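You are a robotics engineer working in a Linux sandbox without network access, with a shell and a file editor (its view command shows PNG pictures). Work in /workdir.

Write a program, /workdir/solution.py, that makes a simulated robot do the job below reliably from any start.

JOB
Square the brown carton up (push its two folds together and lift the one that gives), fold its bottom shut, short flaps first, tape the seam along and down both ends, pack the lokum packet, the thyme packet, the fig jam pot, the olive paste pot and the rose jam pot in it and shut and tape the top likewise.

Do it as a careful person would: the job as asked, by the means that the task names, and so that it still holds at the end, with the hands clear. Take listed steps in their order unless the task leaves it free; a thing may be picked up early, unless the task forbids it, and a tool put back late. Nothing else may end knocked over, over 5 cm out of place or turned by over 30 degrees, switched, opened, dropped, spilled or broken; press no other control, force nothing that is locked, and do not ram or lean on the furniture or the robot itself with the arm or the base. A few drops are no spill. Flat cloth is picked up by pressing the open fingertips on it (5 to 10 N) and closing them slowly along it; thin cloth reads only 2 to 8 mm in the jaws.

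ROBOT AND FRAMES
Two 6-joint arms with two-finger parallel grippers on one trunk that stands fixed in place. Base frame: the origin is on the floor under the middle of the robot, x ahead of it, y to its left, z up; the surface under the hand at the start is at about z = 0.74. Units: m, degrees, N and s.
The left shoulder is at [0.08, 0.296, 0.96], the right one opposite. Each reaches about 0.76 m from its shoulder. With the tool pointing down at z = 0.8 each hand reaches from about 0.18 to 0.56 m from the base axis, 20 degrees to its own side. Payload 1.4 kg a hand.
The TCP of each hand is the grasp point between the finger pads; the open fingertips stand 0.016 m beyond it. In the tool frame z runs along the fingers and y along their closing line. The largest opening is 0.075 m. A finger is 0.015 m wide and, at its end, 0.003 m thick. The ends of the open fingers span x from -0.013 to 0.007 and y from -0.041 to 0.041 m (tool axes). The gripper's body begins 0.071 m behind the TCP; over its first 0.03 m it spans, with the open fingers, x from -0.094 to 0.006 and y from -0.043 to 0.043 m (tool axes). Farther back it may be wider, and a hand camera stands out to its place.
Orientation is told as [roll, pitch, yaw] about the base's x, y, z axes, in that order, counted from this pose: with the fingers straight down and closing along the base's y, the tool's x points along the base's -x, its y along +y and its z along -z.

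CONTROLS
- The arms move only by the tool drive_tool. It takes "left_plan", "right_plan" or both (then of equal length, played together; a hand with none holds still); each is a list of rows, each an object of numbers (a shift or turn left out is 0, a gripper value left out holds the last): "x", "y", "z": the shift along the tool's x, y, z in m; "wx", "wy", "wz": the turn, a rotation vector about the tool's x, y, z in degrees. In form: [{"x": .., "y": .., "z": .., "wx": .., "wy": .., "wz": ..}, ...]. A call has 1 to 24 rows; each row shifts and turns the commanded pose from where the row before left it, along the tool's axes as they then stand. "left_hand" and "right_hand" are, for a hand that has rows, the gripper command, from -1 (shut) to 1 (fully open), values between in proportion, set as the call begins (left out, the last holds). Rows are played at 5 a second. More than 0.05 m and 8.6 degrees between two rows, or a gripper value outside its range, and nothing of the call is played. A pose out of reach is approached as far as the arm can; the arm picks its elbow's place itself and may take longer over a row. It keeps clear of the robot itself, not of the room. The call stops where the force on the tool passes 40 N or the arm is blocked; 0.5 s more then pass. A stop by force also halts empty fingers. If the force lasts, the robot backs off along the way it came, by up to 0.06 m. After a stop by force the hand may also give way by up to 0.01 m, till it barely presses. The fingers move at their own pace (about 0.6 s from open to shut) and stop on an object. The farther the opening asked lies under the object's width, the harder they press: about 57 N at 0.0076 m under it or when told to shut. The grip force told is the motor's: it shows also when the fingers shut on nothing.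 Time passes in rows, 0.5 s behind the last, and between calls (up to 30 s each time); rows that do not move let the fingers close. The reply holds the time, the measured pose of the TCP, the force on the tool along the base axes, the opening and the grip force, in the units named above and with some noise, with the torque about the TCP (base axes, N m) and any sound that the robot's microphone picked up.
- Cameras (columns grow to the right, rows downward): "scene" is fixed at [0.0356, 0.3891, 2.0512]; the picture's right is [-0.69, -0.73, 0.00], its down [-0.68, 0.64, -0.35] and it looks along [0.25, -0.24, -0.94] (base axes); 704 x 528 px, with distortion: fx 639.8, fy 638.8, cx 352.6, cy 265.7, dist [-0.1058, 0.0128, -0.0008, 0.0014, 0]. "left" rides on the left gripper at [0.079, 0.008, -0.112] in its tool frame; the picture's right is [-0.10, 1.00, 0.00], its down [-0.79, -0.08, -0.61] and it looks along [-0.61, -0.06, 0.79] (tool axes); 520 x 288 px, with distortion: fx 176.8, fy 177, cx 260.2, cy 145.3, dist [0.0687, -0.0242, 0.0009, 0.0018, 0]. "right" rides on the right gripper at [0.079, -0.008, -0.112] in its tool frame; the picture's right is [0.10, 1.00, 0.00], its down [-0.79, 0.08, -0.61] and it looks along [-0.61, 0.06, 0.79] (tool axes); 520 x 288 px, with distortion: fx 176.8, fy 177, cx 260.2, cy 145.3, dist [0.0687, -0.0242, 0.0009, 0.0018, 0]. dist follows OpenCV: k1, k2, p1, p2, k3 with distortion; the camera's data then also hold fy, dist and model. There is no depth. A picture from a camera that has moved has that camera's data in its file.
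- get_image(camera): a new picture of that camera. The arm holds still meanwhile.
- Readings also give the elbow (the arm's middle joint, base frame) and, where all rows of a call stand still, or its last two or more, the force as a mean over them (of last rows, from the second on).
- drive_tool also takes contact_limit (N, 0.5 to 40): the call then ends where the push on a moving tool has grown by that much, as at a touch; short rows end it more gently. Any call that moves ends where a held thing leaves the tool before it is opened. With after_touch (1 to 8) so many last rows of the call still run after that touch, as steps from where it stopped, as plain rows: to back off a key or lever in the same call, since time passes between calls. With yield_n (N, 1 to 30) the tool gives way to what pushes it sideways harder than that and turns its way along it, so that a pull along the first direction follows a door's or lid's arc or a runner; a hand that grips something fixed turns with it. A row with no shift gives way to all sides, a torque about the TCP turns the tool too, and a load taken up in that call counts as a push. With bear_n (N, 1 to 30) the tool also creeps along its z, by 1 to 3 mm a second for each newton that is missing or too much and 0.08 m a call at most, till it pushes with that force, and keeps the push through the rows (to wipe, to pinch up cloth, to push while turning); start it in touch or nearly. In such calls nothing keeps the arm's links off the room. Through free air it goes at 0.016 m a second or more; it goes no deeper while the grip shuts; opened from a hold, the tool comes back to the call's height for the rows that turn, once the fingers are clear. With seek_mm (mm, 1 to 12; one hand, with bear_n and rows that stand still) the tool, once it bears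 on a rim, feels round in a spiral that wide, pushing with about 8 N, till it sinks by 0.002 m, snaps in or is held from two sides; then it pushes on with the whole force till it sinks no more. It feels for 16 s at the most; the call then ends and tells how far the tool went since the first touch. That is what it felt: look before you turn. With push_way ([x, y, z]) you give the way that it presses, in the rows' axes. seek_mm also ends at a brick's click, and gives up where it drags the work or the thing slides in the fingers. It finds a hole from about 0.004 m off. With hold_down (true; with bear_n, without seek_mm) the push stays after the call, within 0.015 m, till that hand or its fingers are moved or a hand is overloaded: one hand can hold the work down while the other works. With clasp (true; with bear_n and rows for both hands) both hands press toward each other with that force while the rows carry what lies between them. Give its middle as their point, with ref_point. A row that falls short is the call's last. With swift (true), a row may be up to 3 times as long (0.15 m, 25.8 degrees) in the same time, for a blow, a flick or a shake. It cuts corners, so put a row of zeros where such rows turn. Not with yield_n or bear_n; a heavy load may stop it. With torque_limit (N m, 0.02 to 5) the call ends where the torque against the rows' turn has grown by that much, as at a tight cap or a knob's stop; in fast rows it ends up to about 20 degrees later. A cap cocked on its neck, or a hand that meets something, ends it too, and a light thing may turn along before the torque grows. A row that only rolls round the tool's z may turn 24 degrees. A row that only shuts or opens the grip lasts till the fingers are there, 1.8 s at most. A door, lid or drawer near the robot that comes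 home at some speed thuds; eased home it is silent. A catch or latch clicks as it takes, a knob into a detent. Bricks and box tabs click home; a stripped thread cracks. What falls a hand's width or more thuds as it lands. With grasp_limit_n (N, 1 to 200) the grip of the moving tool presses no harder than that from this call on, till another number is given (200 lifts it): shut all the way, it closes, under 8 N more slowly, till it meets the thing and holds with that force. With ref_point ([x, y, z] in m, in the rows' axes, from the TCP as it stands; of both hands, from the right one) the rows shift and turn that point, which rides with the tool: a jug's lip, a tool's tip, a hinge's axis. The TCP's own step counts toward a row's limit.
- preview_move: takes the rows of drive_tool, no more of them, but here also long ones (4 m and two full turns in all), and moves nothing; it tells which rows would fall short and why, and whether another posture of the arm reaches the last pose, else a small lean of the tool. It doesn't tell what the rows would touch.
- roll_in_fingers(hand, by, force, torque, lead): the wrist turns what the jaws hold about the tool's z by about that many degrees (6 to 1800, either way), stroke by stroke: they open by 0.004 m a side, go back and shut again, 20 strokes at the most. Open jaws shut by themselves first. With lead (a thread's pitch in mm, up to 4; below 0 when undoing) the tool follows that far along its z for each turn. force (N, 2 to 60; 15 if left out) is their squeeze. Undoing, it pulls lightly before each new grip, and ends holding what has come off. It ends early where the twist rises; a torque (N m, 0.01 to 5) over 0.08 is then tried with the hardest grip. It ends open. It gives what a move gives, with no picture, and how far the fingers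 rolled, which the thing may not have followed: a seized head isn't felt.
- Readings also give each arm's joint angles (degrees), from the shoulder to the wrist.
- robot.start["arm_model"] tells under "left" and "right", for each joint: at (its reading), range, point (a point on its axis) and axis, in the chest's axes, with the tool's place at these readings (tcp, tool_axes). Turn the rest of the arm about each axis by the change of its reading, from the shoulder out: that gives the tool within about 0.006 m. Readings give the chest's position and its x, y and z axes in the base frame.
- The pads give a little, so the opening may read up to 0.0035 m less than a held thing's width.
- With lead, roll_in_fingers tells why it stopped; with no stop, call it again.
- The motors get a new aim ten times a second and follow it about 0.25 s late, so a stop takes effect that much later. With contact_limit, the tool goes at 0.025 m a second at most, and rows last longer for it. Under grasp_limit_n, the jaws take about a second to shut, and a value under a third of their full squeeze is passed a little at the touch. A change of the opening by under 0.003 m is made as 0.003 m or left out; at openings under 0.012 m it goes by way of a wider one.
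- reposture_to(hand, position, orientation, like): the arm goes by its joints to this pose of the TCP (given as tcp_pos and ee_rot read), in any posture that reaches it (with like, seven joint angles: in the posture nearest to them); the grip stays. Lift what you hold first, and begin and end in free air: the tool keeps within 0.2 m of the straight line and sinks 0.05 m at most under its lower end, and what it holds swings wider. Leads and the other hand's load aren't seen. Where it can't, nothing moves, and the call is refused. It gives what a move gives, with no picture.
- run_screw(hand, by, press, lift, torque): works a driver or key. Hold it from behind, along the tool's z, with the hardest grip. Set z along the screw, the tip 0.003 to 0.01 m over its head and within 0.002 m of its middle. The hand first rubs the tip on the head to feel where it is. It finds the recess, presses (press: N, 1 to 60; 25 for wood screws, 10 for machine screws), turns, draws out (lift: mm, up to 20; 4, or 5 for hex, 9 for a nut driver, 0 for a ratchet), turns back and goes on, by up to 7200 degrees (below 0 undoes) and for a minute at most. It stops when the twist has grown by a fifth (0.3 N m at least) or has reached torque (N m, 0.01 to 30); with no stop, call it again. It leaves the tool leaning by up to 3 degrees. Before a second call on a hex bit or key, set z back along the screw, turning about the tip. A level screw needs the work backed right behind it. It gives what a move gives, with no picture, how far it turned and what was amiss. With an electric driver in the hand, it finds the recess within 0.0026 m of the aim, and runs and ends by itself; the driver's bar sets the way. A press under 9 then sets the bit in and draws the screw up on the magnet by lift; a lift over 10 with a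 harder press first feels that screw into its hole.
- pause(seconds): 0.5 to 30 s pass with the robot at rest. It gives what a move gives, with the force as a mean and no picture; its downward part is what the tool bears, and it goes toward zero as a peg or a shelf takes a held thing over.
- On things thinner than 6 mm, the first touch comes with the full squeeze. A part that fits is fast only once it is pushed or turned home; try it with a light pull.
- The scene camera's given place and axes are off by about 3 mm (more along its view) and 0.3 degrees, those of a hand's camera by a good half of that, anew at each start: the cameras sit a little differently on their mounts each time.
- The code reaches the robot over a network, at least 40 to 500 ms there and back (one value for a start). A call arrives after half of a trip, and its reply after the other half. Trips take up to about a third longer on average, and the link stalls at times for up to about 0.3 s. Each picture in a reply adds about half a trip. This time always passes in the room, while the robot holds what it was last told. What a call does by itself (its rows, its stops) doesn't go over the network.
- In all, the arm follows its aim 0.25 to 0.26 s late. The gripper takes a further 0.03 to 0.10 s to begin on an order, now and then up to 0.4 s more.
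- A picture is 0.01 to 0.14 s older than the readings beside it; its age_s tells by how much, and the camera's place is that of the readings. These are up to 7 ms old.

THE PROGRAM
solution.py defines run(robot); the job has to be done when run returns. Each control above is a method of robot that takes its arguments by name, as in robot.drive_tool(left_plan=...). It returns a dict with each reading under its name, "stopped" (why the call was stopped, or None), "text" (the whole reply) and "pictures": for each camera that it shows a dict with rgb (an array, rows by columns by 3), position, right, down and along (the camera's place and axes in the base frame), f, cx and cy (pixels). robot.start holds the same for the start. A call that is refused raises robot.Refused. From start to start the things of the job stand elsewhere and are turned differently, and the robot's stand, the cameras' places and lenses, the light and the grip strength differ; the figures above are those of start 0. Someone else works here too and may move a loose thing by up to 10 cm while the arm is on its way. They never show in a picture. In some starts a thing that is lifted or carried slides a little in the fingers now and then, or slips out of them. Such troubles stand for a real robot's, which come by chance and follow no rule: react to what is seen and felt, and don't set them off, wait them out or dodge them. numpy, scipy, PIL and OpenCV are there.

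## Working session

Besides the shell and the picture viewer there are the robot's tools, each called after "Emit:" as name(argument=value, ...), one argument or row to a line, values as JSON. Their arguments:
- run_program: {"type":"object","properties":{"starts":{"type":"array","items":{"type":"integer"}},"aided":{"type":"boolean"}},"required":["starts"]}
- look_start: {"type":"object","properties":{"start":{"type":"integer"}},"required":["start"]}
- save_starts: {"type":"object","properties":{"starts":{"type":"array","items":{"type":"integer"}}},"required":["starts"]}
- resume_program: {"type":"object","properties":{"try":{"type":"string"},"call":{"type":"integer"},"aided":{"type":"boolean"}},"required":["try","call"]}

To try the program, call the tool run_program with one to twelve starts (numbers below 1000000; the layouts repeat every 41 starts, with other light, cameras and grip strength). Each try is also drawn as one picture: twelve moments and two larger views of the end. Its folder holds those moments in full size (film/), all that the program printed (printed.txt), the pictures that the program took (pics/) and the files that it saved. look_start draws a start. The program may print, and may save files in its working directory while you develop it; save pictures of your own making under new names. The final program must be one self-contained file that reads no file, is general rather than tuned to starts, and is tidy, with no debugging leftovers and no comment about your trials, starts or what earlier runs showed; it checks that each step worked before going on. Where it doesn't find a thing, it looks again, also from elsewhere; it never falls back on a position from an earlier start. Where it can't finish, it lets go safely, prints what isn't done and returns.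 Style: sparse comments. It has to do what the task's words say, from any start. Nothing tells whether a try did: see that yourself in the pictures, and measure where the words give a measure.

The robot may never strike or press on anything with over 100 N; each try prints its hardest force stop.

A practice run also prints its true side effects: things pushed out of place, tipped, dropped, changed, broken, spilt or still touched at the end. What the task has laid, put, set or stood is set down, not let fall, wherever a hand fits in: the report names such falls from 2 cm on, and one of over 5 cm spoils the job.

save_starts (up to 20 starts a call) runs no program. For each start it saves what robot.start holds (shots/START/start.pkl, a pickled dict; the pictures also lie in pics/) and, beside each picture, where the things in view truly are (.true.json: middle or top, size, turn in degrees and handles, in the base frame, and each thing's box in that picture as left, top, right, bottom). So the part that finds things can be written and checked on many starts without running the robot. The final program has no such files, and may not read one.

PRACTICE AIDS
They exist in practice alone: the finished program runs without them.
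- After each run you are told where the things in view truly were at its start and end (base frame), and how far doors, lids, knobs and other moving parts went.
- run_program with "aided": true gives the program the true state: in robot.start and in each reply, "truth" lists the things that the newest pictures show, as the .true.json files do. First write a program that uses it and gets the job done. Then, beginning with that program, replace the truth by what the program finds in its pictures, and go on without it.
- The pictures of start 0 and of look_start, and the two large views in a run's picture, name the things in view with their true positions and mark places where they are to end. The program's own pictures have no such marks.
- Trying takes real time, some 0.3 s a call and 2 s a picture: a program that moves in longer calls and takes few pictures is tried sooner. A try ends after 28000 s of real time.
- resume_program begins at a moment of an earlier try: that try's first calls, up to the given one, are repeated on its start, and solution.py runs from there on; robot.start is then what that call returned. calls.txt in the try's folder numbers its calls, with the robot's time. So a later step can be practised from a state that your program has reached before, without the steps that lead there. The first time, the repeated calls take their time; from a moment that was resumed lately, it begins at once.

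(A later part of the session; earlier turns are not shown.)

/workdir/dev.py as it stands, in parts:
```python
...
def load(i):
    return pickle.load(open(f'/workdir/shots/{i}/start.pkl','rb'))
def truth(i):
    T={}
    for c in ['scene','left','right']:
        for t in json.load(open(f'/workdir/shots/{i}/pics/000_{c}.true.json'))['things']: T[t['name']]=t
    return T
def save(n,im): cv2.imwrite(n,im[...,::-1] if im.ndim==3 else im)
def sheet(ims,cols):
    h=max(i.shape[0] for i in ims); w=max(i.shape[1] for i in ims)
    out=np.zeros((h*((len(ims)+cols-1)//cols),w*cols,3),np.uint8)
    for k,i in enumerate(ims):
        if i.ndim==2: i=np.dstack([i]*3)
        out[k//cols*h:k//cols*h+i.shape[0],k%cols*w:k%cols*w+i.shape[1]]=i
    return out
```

```bash
cd /workdir && sed -n 236,290p job.py
cat fitflat.py truecam.py; ls runs | tail -5; nproc; free -g
```

```text
def track(g,h,aims,extra=None,gain=.8,fmax=9,speed=.04,note=None):
    """Follows the aims; across each aim's force, the error is taken out by more force."""
    arm=g.arms[h]; extra=np.zeros(3) if extra is None else extra
    for aim in aims:
        n=unit(aim.force) if aim.force.any() else np.zeros(3); P=np.eye(3)-np.outer(n,n); extra=P@extra
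        g.move(**{h:Aim(aim.pose,aim.force+extra,aim.at)},speed=speed,spin=25)
        pose,points,spins=chain(h,arm.q+arm.offset); J=np.cross(spins,pose@aim.at-points)
        C=P@(J.T@(J/STIFFNESS[:,None])+3e-4*np.eye(3))@P+np.outer(n,n)
        extra=extra+gain*np.linalg.solve(C,P@(aim.pose@aim.at-pose@aim.at)); extra*=min(1,fmax/(np.linalg.norm(extra)+1e-9))
        if note: note(extra)
    return extra
def tape(g,W,top,F,hold2=True):
    arm=g.right; A=lambda *p:roll_aim(W,F,*p); at=lambda:W.inv()@(arm.pose@F.inv()@ROLLER)
    note=lambda e=np.zeros(3):print('  #',g.robot.n,(at()*1000).round(0),(W.inv()@(arm.aim.pose@F.inv()@ROLLER)*1000).round(0),(W.R.T@e).round(1))
    z=top+.038; travel(g,'right',A(-.085,z+.01,-5),gun=False); g.move(right=A(-.085,z,-5),speed=.05); lag=at()[2]-z
    while z>top-.02 and at()[2]-z<lag+.0045:
        z-=.006; g.move(right=A(-.085,z,-5),speed=.05); lag=min(lag,at()[2]-z); note()
    level=at()[2]; print('level',level)
    g.move(right=[A(-.085,level+.012,-5),A(-.14,level+.012,-5),A(-.14,level-.07,-8)],speed=.08)
    g.move(right=[A(-.118,level-.07,-8),A(-.118,level-.07,-8,5)],speed=.04,wait=1); note(); wall=at()[1]
    e=track(g,'right',[A(wall,level-d,-6,5) for d in (.06,.042,.03,.025)],note=note); wall=at()[1]
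    g.move(right=[A(wall,level-.025,-6),A(wall-.004,level-.02,-5),A(wall-.002,level+.004,-5),A(wall+.021,level+.004,-5)],speed=.04); note()
    e=track(g,'right',[A(wall+.021,level,-5,0,-.01),A(wall+.021,level,-5,0,-5.5),A(wall+.04,level,5,0,-6),A(wall+.06,level+.002,15,0,-6)],note=note)
    H=lambda f,up=0,out=0:Aim(W@tip_at(V(.053+out,-.02,top+up),leaning(-120,40)),(0,0,-f))
    P=g.left.aim.pose; g.move(left=[P,P+W.R@V(0,.01,.03)]); g.move(left=[P+W.R@V(.1,.05,.06),H(0,.04,.06).pose],grip=dict(left=-1))
    for y,psi in ((-.02,28),(.02,42),(.055,55),(.08,62)):
        e=track(g,'right',[A(y,at()[2],psi,0,-6)],e,note=note,speed=.05)
    g.move(left=[H(0,.015),H(0),H(16)],speed=.06)
    level=at()[2]
    for y in np.arange(.092,.14,.008):
        e=track(g,'right',[A(y,level,65,0,-4.8)],e,note=note)
        if at()[2]<level-.012: break
    y=max(at()[1],.112)
    e=track(g,'right',[A(y+.003,level-.024,65)],e*0,note=note)
    e=track(g,'right',[A(y,level-d,65,-5) for d in (.024,.045,.07)],e,note=note)
    e=track(g,'right',[A(at()[1],level-.07,psi,-4) for psi in (48,33)],e,note=note)
    y=at()[1]; g.move(right=[A(y,level-.07,33),A(y+.025,level-.06,40),A(y+.03,level+.02,45)],speed=.08)
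    g.move(left=[H(0),H(0,.04,.03)])

def track(g,h,aims,bias=None,gain=.6,speed=.04,note=None):
    """Follows the aims; across each aim's force, the error is taken out."""
    arm=g.arms[h]; bias=np.zeros(3) if bias is None else bias
    for aim in aims:
        g.move(**{h:Aim(aim.pose+bias,aim.force,aim.at)},speed=speed,spin=25)
        n=unit(aim.force) if aim.force.any() else np.zeros(3); e=aim.pose@aim.at-arm.pose@aim.at
        bias=np.clip(bias+gain*(e-n*(n@e)),-.015,.015)
        if note: note(bias*1000)
    return bias
def far(g,W,top,F,e=None):
    arm=g.right; A=lambda *p:roll_aim(W,F,*p); at=lambda:W.inv()@(arm.pose@F.inv()@ROLLER)
    note=lambda e=np.zeros(3):print('  #',g.robot.n,(at()*1000).round(0),(W.inv()@(arm.aim.pose@F.inv()@ROLLER)*1000).round(0),(W.R.T@e).round(1),(W.R.T@arm.felt).round(0),(W.R.T@turn_of(arm.pose.R@arm.aim.pose.R.T)).round(1))
    H=lambda f,up=0,out=0:Aim(W@tip_at(V(out,-.025,top+up),leaning(-145,45)),(0,0,-f))
    level=at()[2]; g.move(left=[H(0,.03,.02),H(0,.008)]); g.move(left=[H(0),H(20)],speed=.05); show(g,'',['left'])
    for y in np.arange(.084,.14,.008):
        e=track(g,'right',[A(y,level,68,0,-4.8)],e,note=note)
from dev import *
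from base import *
import glob
from scipy.optimize import least_squares
from scipy import ndimage as ndi
def flat_segs():
    # u from left fold, v from the middle, z above table; outward normals in plane
    zl=lambda u:.007+.035*min(u,.14)
    S=[]
    for s in(-1,1):
        S+=[((.003,s*.118,zl(0)),(.137,s*.118,zl(.14)),(0,s,0)),((.143,s*.122,.012),(.337,s*.122,.012),(0,s,0)),
            ((.003,s*.052,.007),(.003,s*.118,.007),(-1,0,0)),((.337,s*.052,.012),(.337,s*.122,.012),(1,0,0))]
    S+=[((0,-.05,.007),(0,.05,.007),(-1,0,0)),((.34,-.05,.012),(.34,.05,.012),(1,0,0))]
    P=[];N=[]
    for a,b,n in S:
        a,b=V(*a),V(*b); k=int(np.linalg.norm(b-a)/.005)
        for t in (np.arange(k)+.5)/k: P.append(a+t*(b-a)); N.append(n)
    return np.array(P),np.array(N,float)
def moved(p,x):
    q=dict(p); D=rv(x[:3])
    for k in('right','down','along'): q[k]=D@p[k]
    q['position']=p['position']+np.array(x[3:])/1000; return q
def fit(p,P,N,mask):
    im=cv2.GaussianBlur(p['rgb'].astype(np.float32),(0,0),.8)
    f=np.log(im[...,1]+10); sat=(im[...,0]-im[...,2])/(im.sum(2)+10)
    bad=(mask|(sat<.04)).astype(np.float32)
    x=np.zeros(6)
    for rad in(22,14,8,5,3,3):
        q=moved(p,x); a=proj(q,P); n=proj(q,P+N*.002)-a; n/=np.linalg.norm(n,axis=1)[:,None]
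        t=np.arange(-rad,rad+.1,.25); S=np.nan_to_num(a[:,None]+t[None,:,None]*n[:,None],nan=-99)
        g=lambda im,d,c=np.nan: ndi.map_coordinates(im,[S[...,1]+d*np.nan_to_num(n[:,1:2]),S[...,0]+d*np.nan_to_num(n[:,0:1])],order=1,cval=c)
        e=g(f,-1)-g(f,1); e[(g(bad,-3,1)+g(bad,3,1)+g(bad,0,1))>0]=0; e=np.nan_to_num(e)
        k=e.argmax(1); ok=(e.max(1)>.1)&(k>0)&(k<len(t)-1)
        tgt=a+t[k][:,None]*n
        if ok.sum()<10: return x,0,9,None
        def res(x): return np.r_[np.nan_to_num(((proj(moved(p,x),P[ok])-tgt[ok])*n[ok]).sum(1)),x[:3]*.05,x[3:]*.02]
        s=least_squares(res,x,loss='cauchy',f_scale=max(.5,rad/5)); x=s.x
    return x,ok.sum(),np.median(np.abs(s.fun)),np.sqrt(np.diag(np.linalg.inv(s.jac.T@s.jac)))*.5
if __name__=='__main__':
  out=[]
  for st in(34,4):
    T=truth(st); c=V(*T['brown carton']['centre']); lw=V(*T['brown carton left wall']['centre']);bw=V(*T['brown carton back wall']['centre'])
    R=rz(T['brown carton']['yaw']); o=((c-.1*R[:,0])+(lw-.07*R[:,0])+(bw-.24*R[:,0]))/3; o[2]=.74
    P,N=flat_segs(); P=P@R.T+o; N=N@R.T
    L=pickle.load(open(f'runs/008_start{st}/log.pkl','rb'))
    for h in SG:
        rs=[pickle.load(open(f,'rb')) for f in sorted(glob.glob(f'runs/008_start{st}/pics/v_{h}*'))]
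        A=np.array([r['pictures'][h]['rgb'] for r in rs]).astype(float)
        sat=np.percentile((A[...,0]-A[...,2])/(A.sum(3)+10),75,axis=0)
        mask=ndi.binary_dilation(sat<.04,iterations=2)
        ims=[]
        for r in rs:
            e=[e for e in L if np.allclose(e['cmd'][h][0],r['cmd'][0])][0]; r.update({k:v for k,v in e['rep'].items() if k.startswith(h)})
            p=r['pictures'][h]; x,n,e,sd=fit(p,P,N,mask)
            tp=np.array(r[h+'_tcp_pos']); Rt=rot_of(r[h+'_ee_rot'])
            dt=p['position']+x[3:]/1000+rv(x[:3])@(tp-p['position'])-tp
            if sd is not None: out.append(dict(st=st,h=h,j=r[h+'_joint angles'],x=x,dt=dt,n=n,e=e,sd=sd,cmd=r['cmd'],p=tp,R=Rt))
            if st==34: print(st,h[0],np.round(r[h+'_joint angles']).astype(int)[[0,1,3,4,5,6]],'rot_tool',(Rt.T@x[:3]).round(1),'dtcp',(dt*1000).round(1),n,round(e,2),None if sd is None else sd[3:].max().round(1))
            im=p['rgb'].copy()
            for uv in np.nan_to_num(proj(moved(p,x),P)): cv2.circle(im,tuple(int(round(a)) for a in uv),1,(0,255,0),-1)
            ims.append(im)
    if st==34: save('v/a.png',sheet(ims[:6],3))
  pickle.dump(out,open('poseerr.pkl','wb'))
from dev import *
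from base import *
from scipy.optimize import least_squares
def corners(t):
    s=np.array(t['size'])/2; R=rz(t['yaw'])
    return np.array([t['centre']+R@(s*V(a,b,c)) for a in(-1,1) for b in(-1,1) for c in(-1,1)])
def solve(p,things):
    th=[t for t in things if 'box' in t and 'size' in t and 'centre' in t and t.get('tilt',0)==0 and any(w in t['name'] for w in('packet','pot','tray','brown carton'))]
    if len(th)<4: return None
    C=np.column_stack([p['right'],p['down'],p['along']])
    def cam(x):
        D=rv(x[:3])@C; q=dict(p); q.update(right=D[:,0],down=D[:,1],along=D[:,2],position=p['position']+x[3:]/1000); return q
    def res(x):
        q=cam(x); r=[]
        for t in th:
            uv=proj(q,corners(t)); r+=list(np.nan_to_num(np.r_[uv.min(0),uv.max(0)]-t['box']))
        return np.r_[r,x[3:]*.03]
    s=least_squares(res,np.zeros(6),loss='soft_l1')
    return s.x,np.median(np.abs(s.fun)),len(th),np.median(np.abs(res(np.zeros(6))))
if __name__=='__main__':
  for i in range(20):
    s=load(i)
    for c in ['scene','left','right']:
        r=solve(s['pictures'][c],json.load(open(f'shots/{i}/pics/000_{c}.true.json'))['things'])
        if r and (c!='scene' or i<3): print(i,c,r[0].round(1),np.round(r[1:],2))
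049_start34
050_start34
051_start34
052_start34
053_start34
2
               total        used        free      shared  buff/cache   available
Mem:               3           0           3           0           0           3
Swap:              0           0           0
```

```bash
cd /workdir && sed -n 1,200p runs/053*/printed.txt | tail -60 | cut -c1-260
```

```text
thyme packet rooms [8, 10, 5, 16, 21, 19, 21]
 #323 l tip[371. -12. 770.] err[-0.6 -0.3  0.4] rot[-0.4  0.   0. ] F[ 0.9 -0.4  1.3] w0.0437
   left [('thy', [35.0, 55.0, 24.0], 0)]
nthy #329 [365. -50. 792.] long [-0.66  0.75 -0.  ] top [-0.  0.  1.] th87 B:f90 r90? b90? l92 T:f0 r-38 b-0 l-40 
lokum packet rooms [12, 14, 11, 17, 21, 18, 20]
 #339 l tip[330. -54. 764.] err[ 0.5  1.2 -1.1] rot[-0.1 -0.3  0.3] F[-1.9  0.   0. ] w0.0458
   left [('lok', [-30.0, 51.0, 22.0], 0), ('thy', [35.0, 55.0, 24.0], 0)]
nlok #345 [365. -50. 792.] long [-0.66  0.76 -0.  ] top [-0.  0.  1.] th87 B:f90? r90? b90 l92 T:f0 r-38 b-0 l-40 
fig jam pot rooms [20, 16, 13, 15, 11, 16, 19]
 #356 l tip[389. -81. 779.] err[-0.9 -1.2  0.4] rot[-0.1 -0.   0.1] F[ 0.2 -0.2  1.9] w0.0441
   left [('lok', [-30.0, 51.0, 22.0], 0), ('thy', [35.0, 55.0, 24.0], 0), ('fig', [2.0, -22.0, 28.0], 7)]
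nfig #362 [365. -50. 792.] long [-0.66  0.76 -0.  ] top [-0.  0.  1.] th87 B:f90 r90? b90? l90 T:f0 r-38 b-0 l-40 
rose jam pot rooms [21, 15, 13, 15, 26, 23, 25]
 #372 l tip[440. -93. 784.] err[-0.7 -2.6  4.6] rot[-0.4  0.2 -0.3] F[-0.5  2.   1.7] w0.043
   left [('lok', [-30.0, 51.0, 22.0], 0), ('thy', [34.0, 55.0, 24.0], 0), ('fig', [2.0, -22.0, 28.0], 7), ('ros', [41.0, -62.0, 29.0], 0)]
nros #378 [365. -50. 792.] long [-0.66  0.76 -0.  ] top [-0.  0.  1.] th87 B:f90 r90? b90? l90 T:f0 r-38 b-0 l-40 
olive paste pot rooms [21, 17, 14, 15, 26, 23, 25]
 #388 l tip[ 392. -127.  781.] err[-3.1  3.3  1. ] rot[0.6 0.2 0.4] F[ 0.3 -0.3  1.7] w0.0
   left [('lok', [-30.0, 51.0, 22.0], 0), ('thy', [34.0, 55.0, 24.0], 0), ('fig', [2.0, -22.0, 28.0], 7), ('ros', [41.0, -62.0, 29.0], 0)]
noli #394 [365. -50. 792.] long [-0.66  0.76 -0.  ] top [-0.  0.  1.] th87 B:f90? r90? b90 l90 T:f0 r-38 b-0 l-40 
rooms [29, 19] [94, 71, 48, 49]
 -27l e[-3.  3.  0.] f[2. 0. 0.] -27r e[-2. -3.  4.] f[2. 0. 0.]
 -9l e[11.  1. -2.] f[ 3. -0. -0.] -9r e[ 8. -1.  2.] f[ 3.  0. -1.]
 9l e[ 5. -1.  2.] f[ 2. -1.  1.] 9r e[ 6.  2. -2.] f[ 2.  0. -1.]
 27l e[ 1. -3.  5.] f[ 2. -0.  2.] 27r e[-1.  2. -3.] f[ 2.  0. -0.]
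 45l e[-1. -2.  3.] f[ 3. -0.  1.] 45r e[-4.  1. -5.] f[2. 0. 0.]
 63l e[-2. -1.  1.] f[4. 0. 1.] 63r e[-1.  1. -3.] f[ 3. -0.  1.]
 81l e[ 0. -0. -2.] f[5. 0. 1.] 81r e[ 1.  1. -3.] f[ 4. -0.  1.]
 99l e[ 8. -1. -5.] f[5. 0. 1.] 99r e[ 0.  1. -3.] f[ 3. -0.  1.]
 117l e[ 9. -2. -4.] f[4. 1. 1.] 117r e[-2. -0.  5.] f[ 4. -1.  2.]
 142l e[ 1. -0. -2.] f[3. 1. 1.] 142r e[-1.  0.  3.] f[ 3. -0.  3.]
 150l e[-6. -1. -0.] f[3. 1. 2.] 150r e[-1.  1.  3.] f[ 3. -0.  3.]
q1 #411 [365. -50. 792.] long [-0.66  0.75  0.  ] top [-0. -0.  1.] th87 B:f90? r90 b90 l90 T:f0 r144 b-0 l113 
q2 #414 [365. -50. 793.] long [-0.66  0.75  0.  ] top [ 0. -0.  1.] th87 B:f90 r90 b90 l90 T:f0 r93 b-0 l68 
rooms 30 21 [78, 49, 32, 28]
 #419 l tip[446. -28. 896.] err[-3.7  1.5 -5.8] rot[ 0.7  1.  -0.2] F[ 8.7 -3.   0. ] w0.0
 #419 r tip[ 352. -124.  841.] err[-3.3 -1.8 -0.9] rot[-0.5  0.3  0.1] F[0.4 0.1 4. ] w0.0399
r0 #420 [365. -50. 792.] long [-0.66  0.75  0.  ] top [ 0. -0.  1.] th87 B:f90 r90 b90 l90 T:f0 r92 b-0 l90 
 6l e[ 1. -3. -6.] f[ 1.  0. -0.] 6r e[-1.  1. -1.] f[ 1. -0. -2.]
 14l e[ 2. -3. -5.] f[3. 0. 1.] 14r e[ 4.  1. -2.] f[ 3. -0. -2.]
 24l e[-2. -2. -6.] f[5. 0. 1.] 24r e[ 3.  0. -1.] f[ 4. -0. -1.]
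 36l e[-2. -2. -5.] f[5. 0. 2.] 36r e[ 3.  0. -1.] f[ 3. -1. -0.]
 50l e[-0. -2. -3.] f[6. 1. 2.] 50r e[ 2. -0. -1.] f[ 2. -1.  1.]
 65l e[-1. -1. -3.] f[7. 1. 3.] 65r e[-0. -1. -1.] f[ 1. -1.  1.]
 78l e[11. -8. 13.] f[8. 2. 3.] 78r e[-1. -1. -1.] f[-0. -1.  1.]
 88l e[ 5. -7. 12.] f[6. 1. 1.] 88r e[-2. -1. -1.] f[-1. -1.  2.]
r1 #429 [363. -53. 792.] long [-0.65  0.76 -0.  ] top [-0.  0.  1.] th87 B:f90 r90 b90 l90 T:f0 r90 b90 l91 
r2 #433 [362. -53. 792.] long [-0.65  0.76  0.  ] top [-0. -0.  1.] th87 B:f90 r90 b90 l90 T:f0 r90 b51 l85 
 6l e[ 3. -5. -7.] f[1. 0. 0.] 6r e[ 1. -1. -1.] f[ 1. -0. -0.]
 14l e[ 3. -5. -7.] f[ 3. -0.  1.] 14r e[-2. -1. -6.] f[2. 0. 1.]
 24l e[ 4. -5. -7.] f[ 4. -0.  2.] 24r e[-2. -0. -7.] f[3. 0. 2.]
 36l e[-4. -5. -7.] f[ 3. -0.  4.] 36r e[ -4.  -1. -13.] f[3. 0. 3.]
 50l e[-14.   1.  -5.] f[3. 0. 4.] 50r e[ -0.   1. -21.] f[4. 0. 4.]
 65l e[-22.   2.  -4.] f[ 4. -0.  5.] 65r e[  4.   1. -23.] f[4. 0. 6.]
 78l e[-26.   4.  -4.] f[ 5. -0.  6.] 78r e[  7.   1. -23.] f[4. 0. 8.]
 88l e[-27.   4.  -3.] f[ 7. -0.  7.] 88r e[  7.   1. -22.] f[ 5.  0. 10.]
r3 #447 [393. -37. 792.] long [-0.65  0.76 -0.  ] top [-0. -0.  1.] th88 B:f90 r90 b90 l90 T:f9 r88 b51 l85 
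r4 #450 [382. -44. 792.] long [-0.69  0.72 -0.  ] top [0. 0. 1.] th88 B:f90 r90 b90 l90 T:f1 r88 b51 l85 
```

```bash
cd /workdir && python truecam.py 2>&1 | head -20; python - <<'E'
import pickle,glob
r=pickle.load(open(sorted(glob.glob('/workdir/runs/053*/pics/skfig_left.pkl'))[0],'rb'))
for t in r['truth']: print(t)
print(r['text'][:600]); print({k:v for k,v in r['pictures']['left'].items() if k!='rgb'})
E
ls runs/*/pics/*left.pkl runs/*/pics/*right.pkl | wc -l; du -sh runs
```

```text
0 scene [-1.9  2.7  0.7 42.9 46.5 98.5] [1.82 5.   2.97]
0 left [-3.6  2.8 -3.2 13.8 38.6 30. ] [1.16 7.   2.  ]
0 right [ -2.4  -0.3  -2.  -25.4  -1.5  55.8] [1.25 6.   3.94]
1 scene [-0.6  2.1  1.3 41.6  3.2 15.9] [0.74 5.   1.14]
1 left [-0.8  2.3 -0.5  4.   9.5 12.7] [0.85 6.   1.29]
1 right [  2.2   1.5   0.4  22.1 -37.1 -10.1] [1.27 6.   6.28]
2 scene [-0.4  0.3 -0.   9.5  2.7  9.6] [0.26 5.   0.86]
4 left [-1.1  5.1 -2.8 15.2 30.3 32.5] [1.12 6.   4.9 ]
4 right [ -1.6  -2.1  -1.2 -39.9  14.5  18.1] [1.2  5.   2.33]
5 left [ -1.2   5.    3.8 -19.1  -5.4  64.7] [1.39 6.   5.64]
5 right [-11.   -3.3   2.3 -72.2   1.2 119.9] [0.74 4.   3.79]
6 left [  1.   -3.    6.  -33.9   2.7  14.8] [ 1.15  5.   13.29]
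6 right [ -8.4   4.2   2.   -4.2 -22.   84.3] [ 1.68  6.   13.44]
7 right [  0.8  -2.7  -5.5 -24.1  26.9  25.1] [0.77 5.   8.65]
8 left [-12.8  11.8  -2.5  59.   78.5  38.2] [2.32 7.   3.73]
8 right [-3.8  2.2 -1.3 23.4  6.9 28.4] [ 0.99  6.   10.63]
9 left [  6.9  -1.2  -2.6 -12.4  -2.   71.5] [0.82 6.   2.89]
9 right [-4.   1.1 -0.4  7.3  6.8 40.5] [0.56 5.   4.43]
11 left [-3.9  2.2 -2.9 22.3 32.2 25.1] [1.67 7.   2.9 ]
11 right [ -3.5  -1.3  -0.2 -17.4  -1.1   9.8] [1.18 6.   6.76]
{'name': 'brown carton', 'centre': [0.313, -0.1, 0.792], 'size': [0.2, 0.101, 0.004], 'yaw': 131.0, 'tilt': 90, 'foot_top_z': [0.742, 0.843]}
{'name': 'lokum packet', 'centre': [0.309, -0.031, 0.762], 'size': [0.08, 0.046, 0.03], 'yaw': -46.0, 'tilt': 0, 'foot_top_z': [0.747, 0.777]}
{'name': 'brown carton inside', 'top': [0.367, -0.053, 0.748], 'size': [0.188, 0.128], 'yaw': 131.0}
{'name': 'thyme packet', 'centre': [0.355, 0.014, 0.764], 'size': [0.07, 0.044, 0.034], 'yaw': -42.0, 'tilt': 0, 'foot_top_z': [0.747, 0.781]}
{'name': 'fig jam pot', 'centre': [0.386, -0.071, 0.946], 'size': [0.046, 0.046, 0.043], 'yaw': -152.0, 'tilt': 4, 'foot_top_z': [0.922, 0.969]}
{'name': 'olive paste pot', 'centre': [0.632, 0.363, 0.765], 'size': [0.046, 0.046, 0.043], 'yaw': -77.0, 'tilt': 0, 'foot_top_z': [0.744, 0.787]}
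{'name': 'rose jam pot', 'centre': [0.649, 0.285, 0.765], 'size': [0.046, 0.046, 0.043], 'yaw': -77.0, 'tilt': 0, 'foot_top_z': [0.744, 0.787]}
{'name': 'brown carton back top flap', 'centre': [0.417, -0.001, 0.879], 'handles': [[0.417, -0.001, 0.906]], 'moves': 'turns', 'axis': [0.66, -0.75, 0.0], 'pivot': [0.417, -0.001, 0.843], 'now': -0.0, 'shut_open': [90.0, 0.0]}
{'name': 'brown carton front top flap', 'centre': [0.313, -0.1, 0.879], 'handles': [[0.313, -0.1, 0.906]], 'moves': 'turns', 'axis': [-0.66, 0.75, 0.0], 'pivot': [0.313, -0.1, 0.843], 'now': 0.1, 'shut_open': [90.0, 0.0]}
{'name': 'brown carton left top flap', 'centre': [0.448, -0.143, 0.867], 'handles': [[0.46, -0.156, 0.887]], 'moves': 'turns', 'axis': [-0.72, -0.69, 0.0], 'pivot': [0.432, -0.127, 0.839], 'now': -39.9, 'shut_open': [90.0, 0.0]}
{'name': 'brown carton right top flap', 'centre': [0.283, 0.043, 0.867], 'handles': [[0.271, 0.055, 0.889]], 'moves': 'turns', 'axis': [0.72, 0.69, 0.0], 'pivot': [0.298, 0.027, 0.839], 'now': -37.9, 'shut_open': [90.0, 0.0]}
{'name': 'brown carton left wall', 'centre': [0.432, -0.127, 0.792], 'moves': 'turns', 'axis': [0.0, 0.0, -1.0], 'pivot': [0.481, -0.077, 0.792], 'now': 87.2, 'shut_open': [90.0, 0.0]}
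{'name': 'brown carton back wall', 'centre': [0.417, -0.001, 0.792], 'moves': 'turns', 'axis': [0.0, 0.0, -1.0], 'pivot': [0.35, 0.074, 0.792], 'now': 92.8, 'shut_open': [90.0, 0.0]}
{'name': 'brown carton right wall', 'centre': [0.298, 0.027, 0.792], 'moves': 'turns', 'axis': [0.0, 0.0, -1.0], 'pivot': [0.249, -0.023, 0.792], 'now': 87.2, 'shut_open': [90.0, 0.0]}
{'name': 'brown carton left bottom flap', 'centre': [0.407, -0.101, 0.747], 'handles': [[0.405, -0.066, 0.748]], 'moves': 'turns', 'axis': [0.72, 0.69, 0.0], 'pivot': [0.432, -0.127, 0.746], 'now': 92.2, 'shut_open': [90.0, 0.0]}
{'name': 'brown carton front bottom flap', 'centre': [0.34, -0.076, 0.742], 'handles': [[0.382, -0.083, 0.742]], 'moves': 'turns', 'axis': [0.66, -0.75, 0.0], 'pivot': [0.313, -0.1, 0.742], 'now': 90.2, 'shut_open': [90.0, 0.0]}
taken
{'position': array([0.3059, 0.0165, 1.0403]), 'right': array([0.8011, 0.598 , 0.0259]), 'down': array([ 0.2189, -0.3328,  0.9172]), 'along': array([ 0.5572, -0.7291, -0.3975]), 'f': 176.8, 'cx': 260.2, 'cy': 145.3, 'fy': 177.0, 'dist': array([ 0.0687, -0.0242,  0.0009,  0.0018,  0.    ]), 'model': 'radial', 'age_s': 0.026}
168
1.1G	runs
```

```bash
cd /workdir && python - <<'E'
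import pickle,numpy as np
np.set_printoptions(precision=1,suppress=True,linewidth=200)
D=pickle.load(open('poseerr.pkl','rb'))
for d in D:
    if d['h']=='left' or d['st']==4: print(d['st'],d['h'][0],np.round(d['j']).astype(int)[[0,1,3,4,5,6]],(d['R'].T@d['x'][:3]),d['dt']*1000,round(d['sd'][3:].max(),1))
E
```

```text
34 l [ 46  25 110   8  86  69] [-7.2 17.8 -2.2] [12.1  2.8 60.4] 7.7
34 l [42 48 55 69 82  7] [-1.4  3.1  0.4] [ 1.  11.6 -5.6] 1.3
34 l [35 41 73 53 66 14] [-1.6  2.6 -0.2] [-0.8 10.6 -9.6] 1.6
34 l [37 27 95 33 74 50] [-2.8  1.6  0.2] [  0.5  12.8 -13. ] 1.4
34 l [38 33 78 51 76 86] [-4.1 -0.5 -0.2] [ 1.6  9.2 -9.3] 2.0
34 l [ 54  25 109  14  92 -36] [22.1 16.9 -1.5] [51.1 -7.7 15.1] 3.5
34 l [ 56  34  93  36 108 109] [-3.9 -1.6  2.6] [ 3.  11.7 -8.9] 1.9
34 l [ 42  28 100  28  83  50] [-3.8  2.2  0.3] [ 0.2 10.5 -9.9] 0.9
34 l [ 40  28  98  29  72 102] [-4.  -1.4 -0.2] [  1.2   7.8 -11.9] 2.3
34 l [ 48  12 122  12  91  59] [-4.2  1.6  0.8] [  2.   10.9 -12.5] 0.9
34 l [ 28  20 115  16  60   2] [-4.4 -0.9  2.2] [  2.9  -9.6 -40. ] 3.2
34 l [32 36 87 42 60 -8] [ 3.6  1.8 -1.6] [  4.9   2.6 -33.7] 2.3
34 l [42 34 94 27 86 93] [-4.  -1.   0.7] [  0.9  10.8 -13. ] 1.3
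34 l [33 28 95 37 70 64] [-3.6  0.9 -0.3] [ -1.8   7.8 -10.5] 1.3
34 l [ 38  25 103  23  78  87] [-4.1 -0.4 -0.1] [  1.4   9.3 -13.3] 1.9
4 l [ 46  26  96  33  80 -34] [ 4.8 -9.1 -3. ] [ 19.3  30.5 -76.1] 24.1
4 l [55 40 66 63 92  3] [-2.9  1.9  0.2] [ 6.7 10.  -6.6] 1.2
4 l [ 54  18 120   5  91  75] [-2.3 -1.1  1.4] [ 11.   13.  -16.5] 4.1
4 l [ 68  31  91  39 114  92] [ 3.3 -0.1  0.6] [ 25.2  37.4 -22. ] 11.3
4 l [38 37 85 46 70 -3] [-2.8  1.2 -0.1] [-0.1  6.5 -9.1] 1.3
4 l [31 37 91 38 52  4] [-3.3  2.5 -1.4] [ 1.  -0.1 -8. ] 2.0
4 l [ 31  27 111  15  58  43] [-2.4 -0.6 -0.8] [  3.3   5.3 -16.2] 4.2
4 l [32 29 98 33 62 77] [-3.6 -1.6 -1.7] [  5.8   2.5 -10.5] 1.7
4 l [ 37  26 116   9  67  43] [ 3.4 -9.  11.3] [ 26.7  10.6 -69.5] 1.9
4 l [ 36  28 114  10  57  96] [-3.2 -2.7 -1.9] [  6.6  -0.1 -10.7] 2.2
4 l [ 40  10 141 -12  73  53] [-1.7 -1.6  0.2] [ 12.5   8.  -21.7] 1.2
4 l [ 22  29 123   2  43  -6] [-0.4  1.6 -2.8] [ 1.  -5.5 -9.6] 1.4
4 l [ 37  58  51  65  62 -44] [-0.9  0.9 -2.3] [ -4.9  14.4 -15. ] 16.8
4 l [ 29  41  98  30  48 -20] [-4.   5.2 -0.2] [ 7.3  6.1 10.7] 0.6
4 l [ 38  33 110   6  71  88] [-2.7 -2.2 -0.6] [  5.6   5.4 -13.3] 0.9
4 r [ 24  -3 156 -13  84  66] [10.6 -6.6 -5. ] [ 18.6 -25.8  -8.1] 36.2
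4 r [ 12  17 110  56  68  79] [-2.3  0.8 -2.4] [ 1.3  1.9 -2. ] 1.3
4 r [ -16   19  118   55   50 -105] [ 7.8  6.4 -3.9] [-3.9 23.   1.7] 1.2
4 r [ 25  47  74  76  74 -40] [-0.7 -2.9 -1.7] [ 3.5  8.7 -9.6] 5.9
4 r [-10  32 105  65  48 -95] [ 6.   2.6 -1.2] [ 1.4 14.8  3.3] 0.6
4 r [ 23  12 106  56  77  48] [-2.1 -0.2 -2. ] [ 3.   3.4 -2.4] 1.9
4 r [ 17  -2 128  44  76  68] [-2.1  0.4 -2.2] [ 2.   3.1 -0.1] 1.1
4 r [  8  11 125  33  66  18] [-1.8  0.4 -2.1] [8.2 2.3 2.3] 1.9
4 r [ 51   8 120  42 117  -2] [-2.2 -2.  -1.3] [ 0.   0.1 -7.5] 2.9
4 r [  7   8 133  28  61  74] [-2.2  0.8 -2.7] [1.4 1.3 1.1] 1.0
4 r [ 11  21 118  34  68  98] [-0.8  2.1 -1.7] [ 4.8 -1.4 -0.1] 4.9
4 r [ 35  13 112  49  88  98] [-1.6  1.2 -1.6] [-0.4  0.5 -3.9] 1.1
4 r [20 37 86 74 85 90] [-2.1  1.4 -1.4] [ 2.1  1.6 -6. ] 0.8
4 r [ -1  14 121  38  53 -10] [ 1.  -5.  -1.9] [-5.3 13.1  6.4] 4.6
4 r [  6  -7 148  18  67  95] [-1.3  1.5 -2. ] [3.2 0.2 4.5] 2.1
```

```bash
cd /workdir && python - <<'E'
from dev import *
ims=[load(i)['pictures']['scene']['rgb'] for i in (0,3,7,14,21,28)]
save('v/a.png',sheet(ims,3))
E
```

```text
(no output)
```

View /workdir/v/a.png

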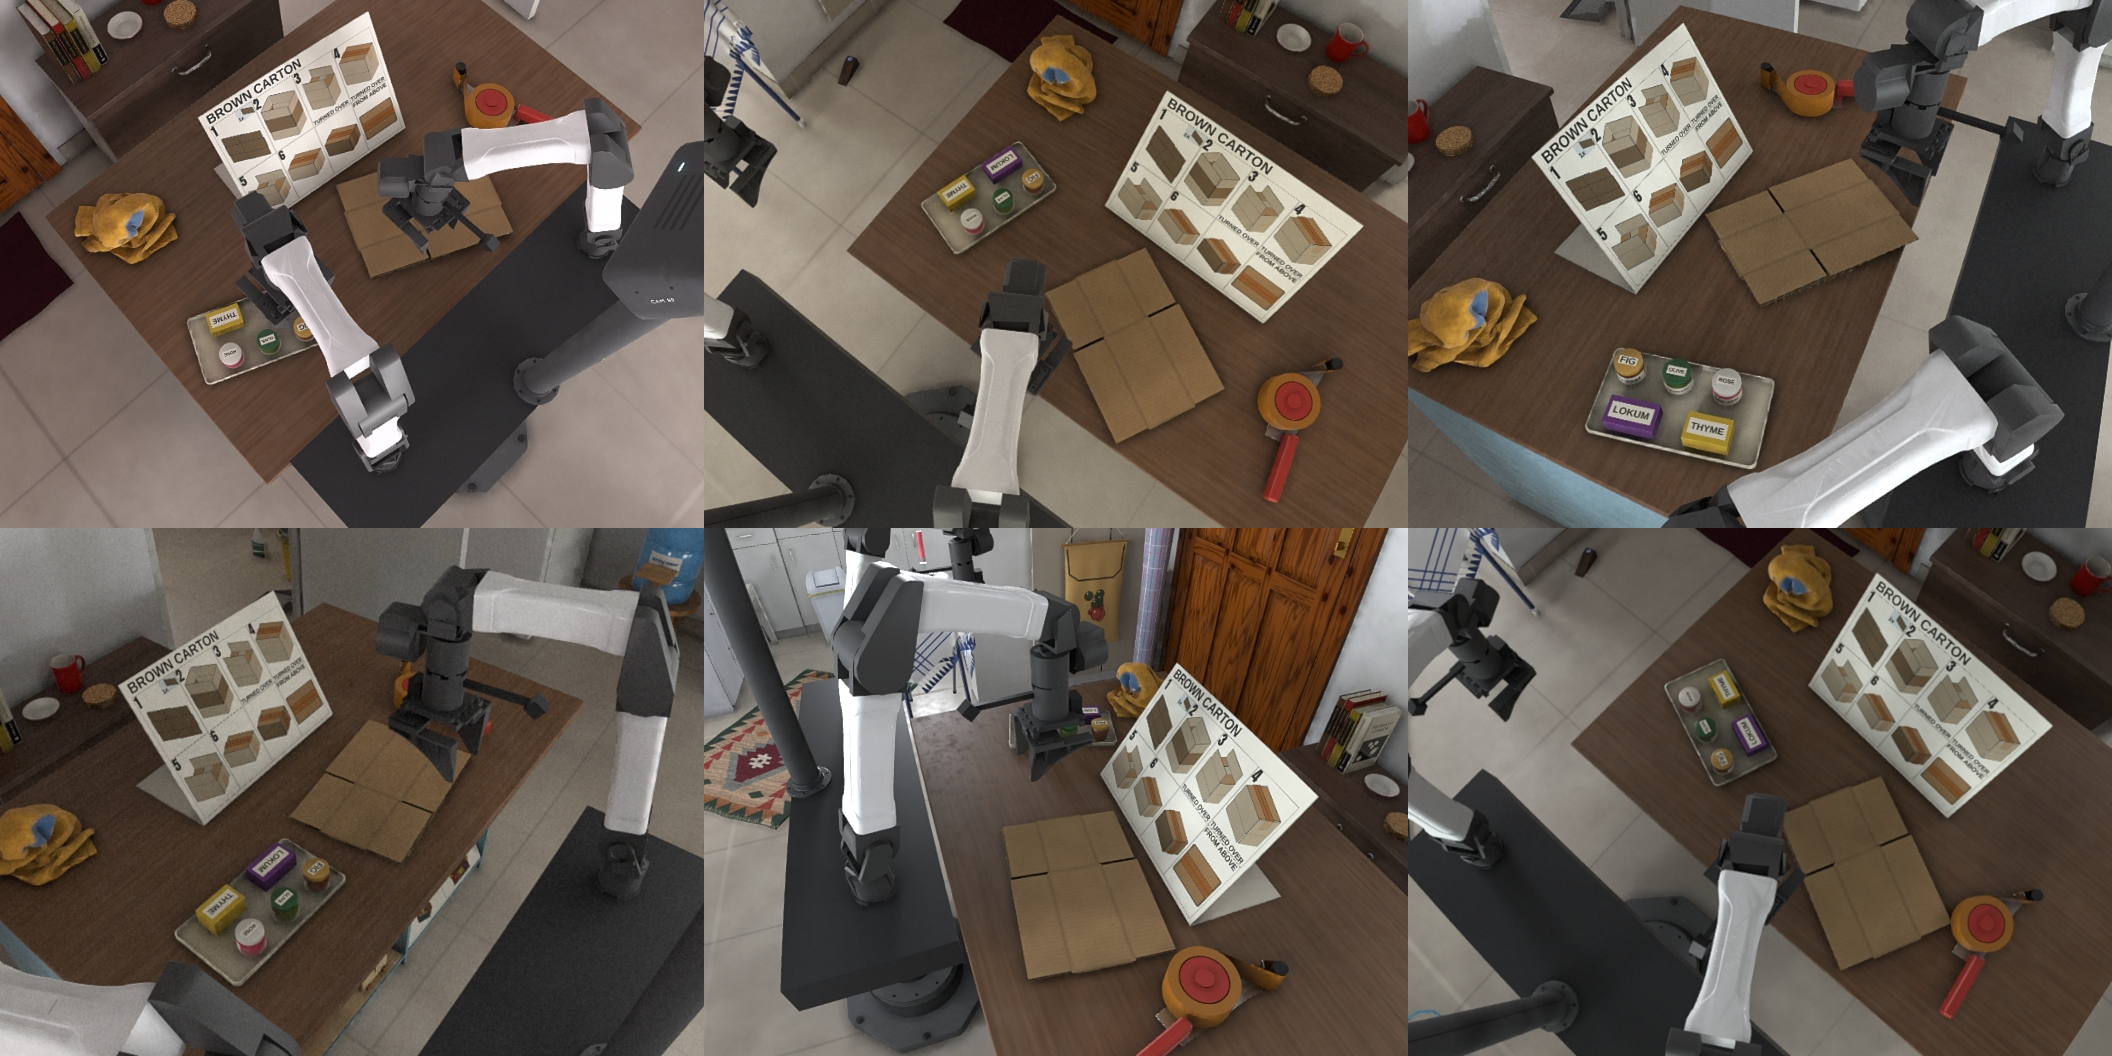

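```bash
cd /workdir && ls runs/*/pics/*left.pkl runs/*/pics/*right.pkl | grep -v 008_ | sed 's/runs\///; s/_start34\/pics//; s/.pkl//' | tr '\n' ' '; python - <<'E'
from dev import *
import glob
fs=['032*/pics/sfsright_right','033*/pics/sfsleft_left','030*/pics/ss1_right','053*/pics/skfig_left','053*/pics/smros_left','053*/pics/sr2_scene','046*/pics/sw_scene','038*/pics/s*_scene','030*/pics/ss3_scene']
ims=[]
for f in fs:
    g=sorted(glob.glob('runs/'+f+'.png'))
    if not g: print('none',f); continue
    im=cv2.imread(g[-1])[...,::-1]
    if 'scene' in f: im=im[120:408,100:620]
    ims.append(im)
save('v/a.png',sheet(ims,3))
E
```

```text
007/sa_left 007/sb_left 007/sc_left 007/se_left 007/se_right 009/sb_right 009/sc_right 010/sa_left 010/sb_left 010/sc_left 011/sa_left 011/sb_left 011/sc_left 011/sd_left 011/sd_right 012/sf_left 012/sf_right 013/sa_left 013/sb_left 013/sg_left 013/sg_right 014/sd_left 014/sd_right 014/se110_right 014/se60_right 014/se90_right 015/sd_right 015/se110_right 015/se60_right 015/se90_right 016/se_right 017/sg0_right 018/sc135_left 018/sc45_left 018/sc90_left 019/ss0_right 019/ss1_right 022/sa_left 022/sa_right 022/sc135_left 022/sc30_left 022/sc60_left 022/sc90_left 023/sc30_left 024/sa_right 024/sc30_left 024/sc60_left 024/sc90_left 024/sd110_left 024/sd135_left 024/sd150_left 024/sd90_left 024/se110_left 024/se135_left 024/se150_left 024/se90_left 025/sf11_left 025/sf13_left 025/sf3_left 025/sf5_left 025/sf7_left 025/sf9_left 026/sa_right 026/sc30_left 026/sc60_left 026/sc90_left 026/sd90_left 026/se90_left 027/sa_left 027/sc30_right 027/sc60_right 028/sc30_left 028/so_left 028/ss0_right 028/ss0b_right 030/sc30_left 030/sc60_left 030/so_left 030/ss0_right 030/ss1_right 031/sc15_left 031/sc30_left 031/sc60_left 031/so_left 032/sa_left 032/sc15_right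 032/sc30_right 032/sc60_right 032/sc90_right 032/sc_left 032/sd110_right 032/sd135_right 032/sd90_right 032/se110_right 032/se135_right 032/se90_right 032/so_right 033/sfsleft_left 034/sr_left 034/sr_right 035/sg0_right 035/sg1_right 035/sg2_right 039/sg0_right 039/sg1_right 039/sh_left 040/sa_left 040/se_left 040/sf_left 040/sg_left 041/sa_left 041/sc_left 041/se_left 041/sz_left 042/sb_right 042/sz_left 043/sz_left 044/sa_left 044/sc_left 045/sa_left 045/sc_left 046/sa_left 046/sc_left 051/skfig_left 051/sklok_left 051/skoli_left 051/skros_left 051/skthy_left 051/slfig_left 051/sllok_left 051/sloli_left 051/slros_left 051/slthy_left 051/smfig_left 051/smlok_left 051/smoli_left 051/smros_left 051/smthy_left 052/skfig_left 052/sklok_left 052/skoli_left 052/skros_left 052/skthy_left 052/slfig_left 052/sllok_left 052/sloli_left 052/slros_left 052/slthy_left 052/smfig_left 052/smlok_left 052/smoli_left 052/smros_left 052/smthy_left 053/skfig_left 053/sklok_left 053/skoli_left 053/skros_left 053/skthy_left 053/slfig_left 053/sllok_left 053/sloli_left 053/slros_left 053/slthy_left 053/smfig_left 053/smlok_left 053/smoli_left 053/smros_left 053/smthy_left none 032*/pics/sfsright_right
```

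View /workdir/v/a.png

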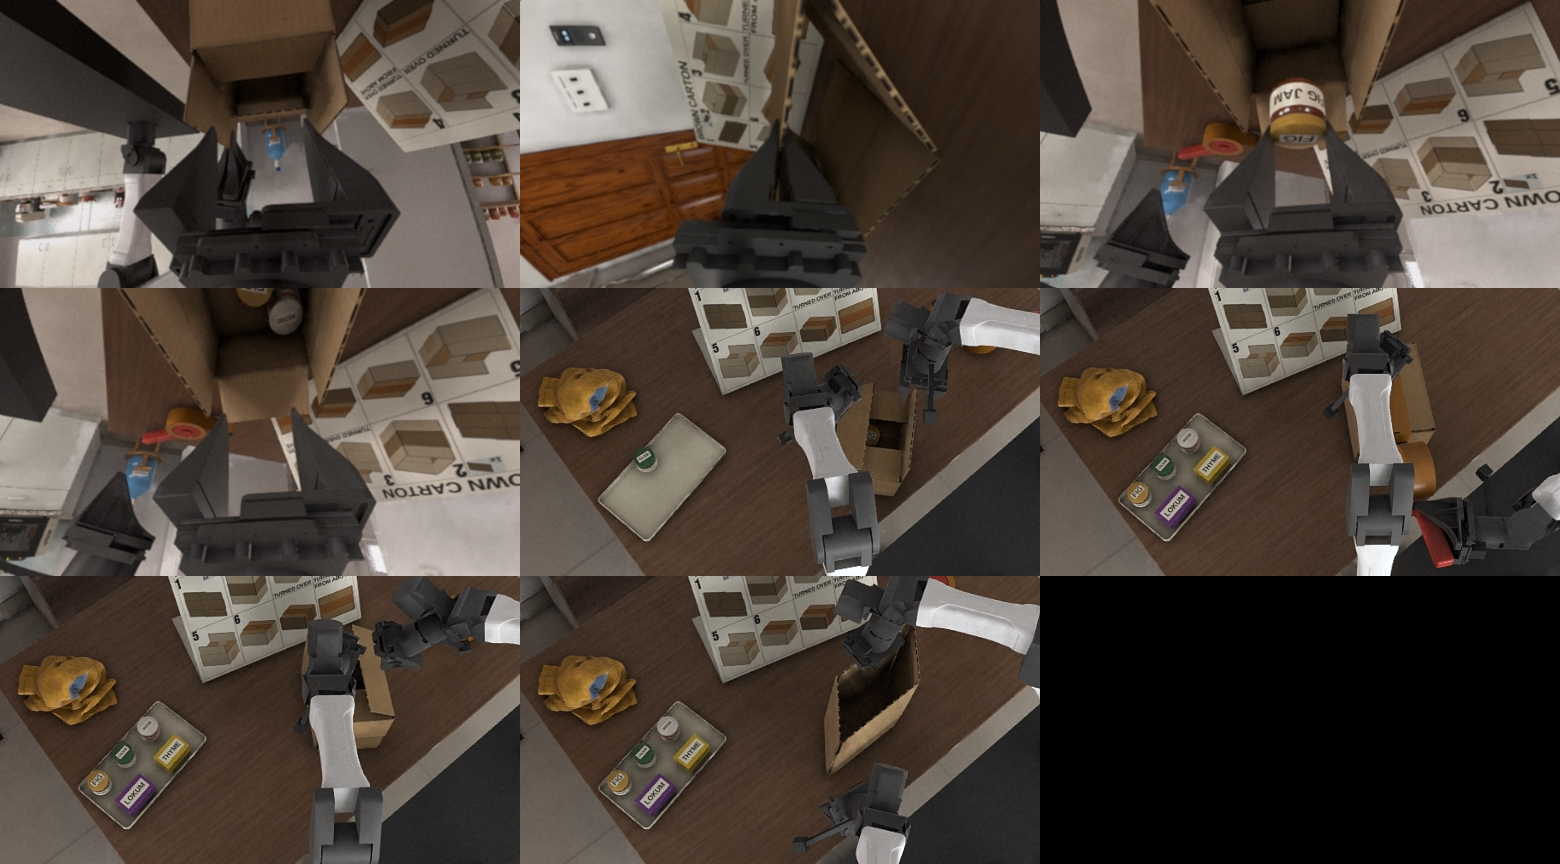

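```bash
cd /workdir && python - <<'E'
from dev import *
for i in (3,7):
  for k,t in truth(i).items():
    if 'flap' not in k: print(i,t)
print(cv2.__version__, hasattr(cv2,'SIFT_create'))
import pickle
print(load(3).keys()); print(load(3)['text'][:1500])
E
```

```text
3 {'name': 'brown carton', 'centre': [0.555, -0.207, 0.742], 'size': [0.2, 0.101, 0.004], 'yaw': -119.0, 'tilt': 0, 'foot_top_z': [0.74, 0.743]}
3 {'name': 'lokum packet', 'centre': [0.678, 0.186, 0.759], 'size': [0.08, 0.046, 0.03], 'yaw': 162.0, 'tilt': 0, 'foot_top_z': [0.744, 0.774]}
3 {'name': 'brown carton inside', 'top': [0.516, -0.186, 0.813], 'size': [0.188, 0.128], 'yaw': -119.0}
3 {'name': 'thyme packet', 'centre': [0.564, 0.223, 0.761], 'size': [0.07, 0.044, 0.034], 'yaw': 162.0, 'tilt': 0, 'foot_top_z': [0.744, 0.778], 'box': [382, 177, 414, 207]}
3 {'name': 'fig jam pot', 'centre': [0.683, 0.103, 0.765], 'size': [0.046, 0.046, 0.043], 'yaw': 162.0, 'tilt': 0, 'foot_top_z': [0.744, 0.787]}
3 {'name': 'olive paste pot', 'centre': [0.607, 0.127, 0.765], 'size': [0.046, 0.046, 0.043], 'yaw': 162.0, 'tilt': 0, 'foot_top_z': [0.744, 0.787]}
3 {'name': 'rose jam pot', 'centre': [0.531, 0.152, 0.765], 'size': [0.046, 0.046, 0.043], 'yaw': 162.0, 'tilt': 0, 'foot_top_z': [0.744, 0.787], 'box': [360, 170, 385, 192]}
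3 {'name': 'brown carton back wall', 'centre': [0.486, -0.33, 0.751], 'moves': 'turns', 'axis': [-0.87, 0.49, 0.0], 'pivot': [0.437, -0.417, 0.749], 'now': 178.0, 'shut_open': [90.0, 0.0], 'box': [106, 102, 191, 162]}
3 {'name': 'brown carton left wall', 'centre': [0.569, -0.181, 0.748], 'moves': 'turns', 'axis': [-0.87, 0.49, 0.0], 'pivot': [0.535, -0.242, 0.749], 'now': 2.0, 'shut_open': [90.0, 0.0], 'box': [211, 154, 264, 197]}
7 {'name': 'brown carton', 'centre': [0.494, -0.031, 0.742], 'size': [0.2, 0.101, 0.004], 'yaw': -129.0, 'tilt': 0, 'foot_top_z': [0.74, 0.743]}
7 {'name': 'lokum packet', 'centre': [0.555, 0.394, 0.759], 'size': [0.08, 0.046, 0.03], 'yaw': -168.0, 'tilt': 0, 'foot_top_z': [0.744, 0.774], 'box': [384, 151, 418, 180]}
7 {'name': 'brown carton inside', 'top': [0.459, -0.003, 0.813], 'size': [0.188, 0.128], 'yaw': -129.0}
7 {'name': 'thyme packet', 'centre': [0.437, 0.37, 0.761], 'size': [0.07, 0.044, 0.034], 'yaw': -168.0, 'tilt': 0, 'foot_top_z': [0.744, 0.778], 'box': [398, 116, 437, 150]}
7 {'name': 'fig jam pot', 'centre': [0.6, 0.324, 0.765], 'size': [0.046, 0.046, 0.043], 'yaw': -168.0, 'tilt': 0, 'foot_top_z': [0.744, 0.787], 'box': [359, 168, 382, 188]}
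7 {'name': 'olive paste pot', 'centre': [0.521, 0.308, 0.765], 'size': [0.046, 0.046, 0.043], 'yaw': -168.0, 'tilt': 0, 'foot_top_z': [0.744, 0.787], 'box': [363, 149, 390, 171]}
7 {'name': 'rose jam pot', 'centre': [0.443, 0.292, 0.765], 'size': [0.046, 0.046, 0.043], 'yaw': -168.0, 'tilt': 0, 'foot_top_z': [0.744, 0.787], 'box': [369, 125, 400, 150]}
7 {'name': 'brown carton back wall', 'centre': [0.405, -0.14, 0.751], 'moves': 'turns', 'axis': [-0.78, 0.63, 0.0], 'pivot': [0.342, -0.217, 0.749], 'now': 178.0, 'shut_open': [90.0, 0.0], 'box': [149, 76, 253, 155]}
7 {'name': 'brown carton left wall', 'centre': [0.513, -0.008, 0.748], 'moves': 'turns', 'axis': [-0.78, 0.63, 0.0], 'pivot': [0.468, -0.062, 0.749], 'now': 2.0, 'shut_open': [90.0, 0.0], 'box': [230, 132, 291, 174]}
4.12.0 True
dict_keys(['stopped', 'text', 'time', 'left_tcp_pos', 'left_ee_rot', 'left_ft_force', 'left_wrist_torque', 'left_gripper_width', 'left_grip_force', 'left_joint angles', 'left_elbow', 'right_tcp_pos', 'right_ee_rot', 'right_ft_force', 'right_wrist_torque', 'right_gripper_width', 'right_grip_force', 'right_joint angles', 'right_elbow', 'chest position', 'chest axes', 'pictures', 'arm_model'])
time: 0.0
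left_tcp_pos: [0.2695, 0.4588, 1.0026]
left_ee_rot: [0.8, 0.2, 0.1]
left_ft_force: [0.3, -0.5, -1.3]
left_wrist_torque: [0.05, 0.01, -0.02]
left_gripper_width: 0.0749
left_grip_force: 0.0
left_joint angles: [-31.7, 5.8, 0.0, 93.4, 80.6, 90.8, -31.6]
left_elbow: [0.1002, 0.3239, 1.223]
right_tcp_pos: [0.309, -0.1247, 0.9541]
right_ee_rot: [0.7, -0.2, 0.2]
right_ft_force: [0.5, -0.2, 0.3]
right_wrist_torque: [0.04, 0.02, 0.03]
right_gripper_width: 0.0749
right_grip_force: 0.0
right_joint angles: [30.7, 14.9, 0.0, 93.5, 71.0, 89.5, 30.4]
right_elbow: [0.136, -0.2549, 1.2151]
chest position: [0.0002, 0.0001, 0.9601]
chest axes: [[1.0, 0.0, 0.0], [0.0, 1.0, 0.0], [0.0, 0.0, 1.0]]
```

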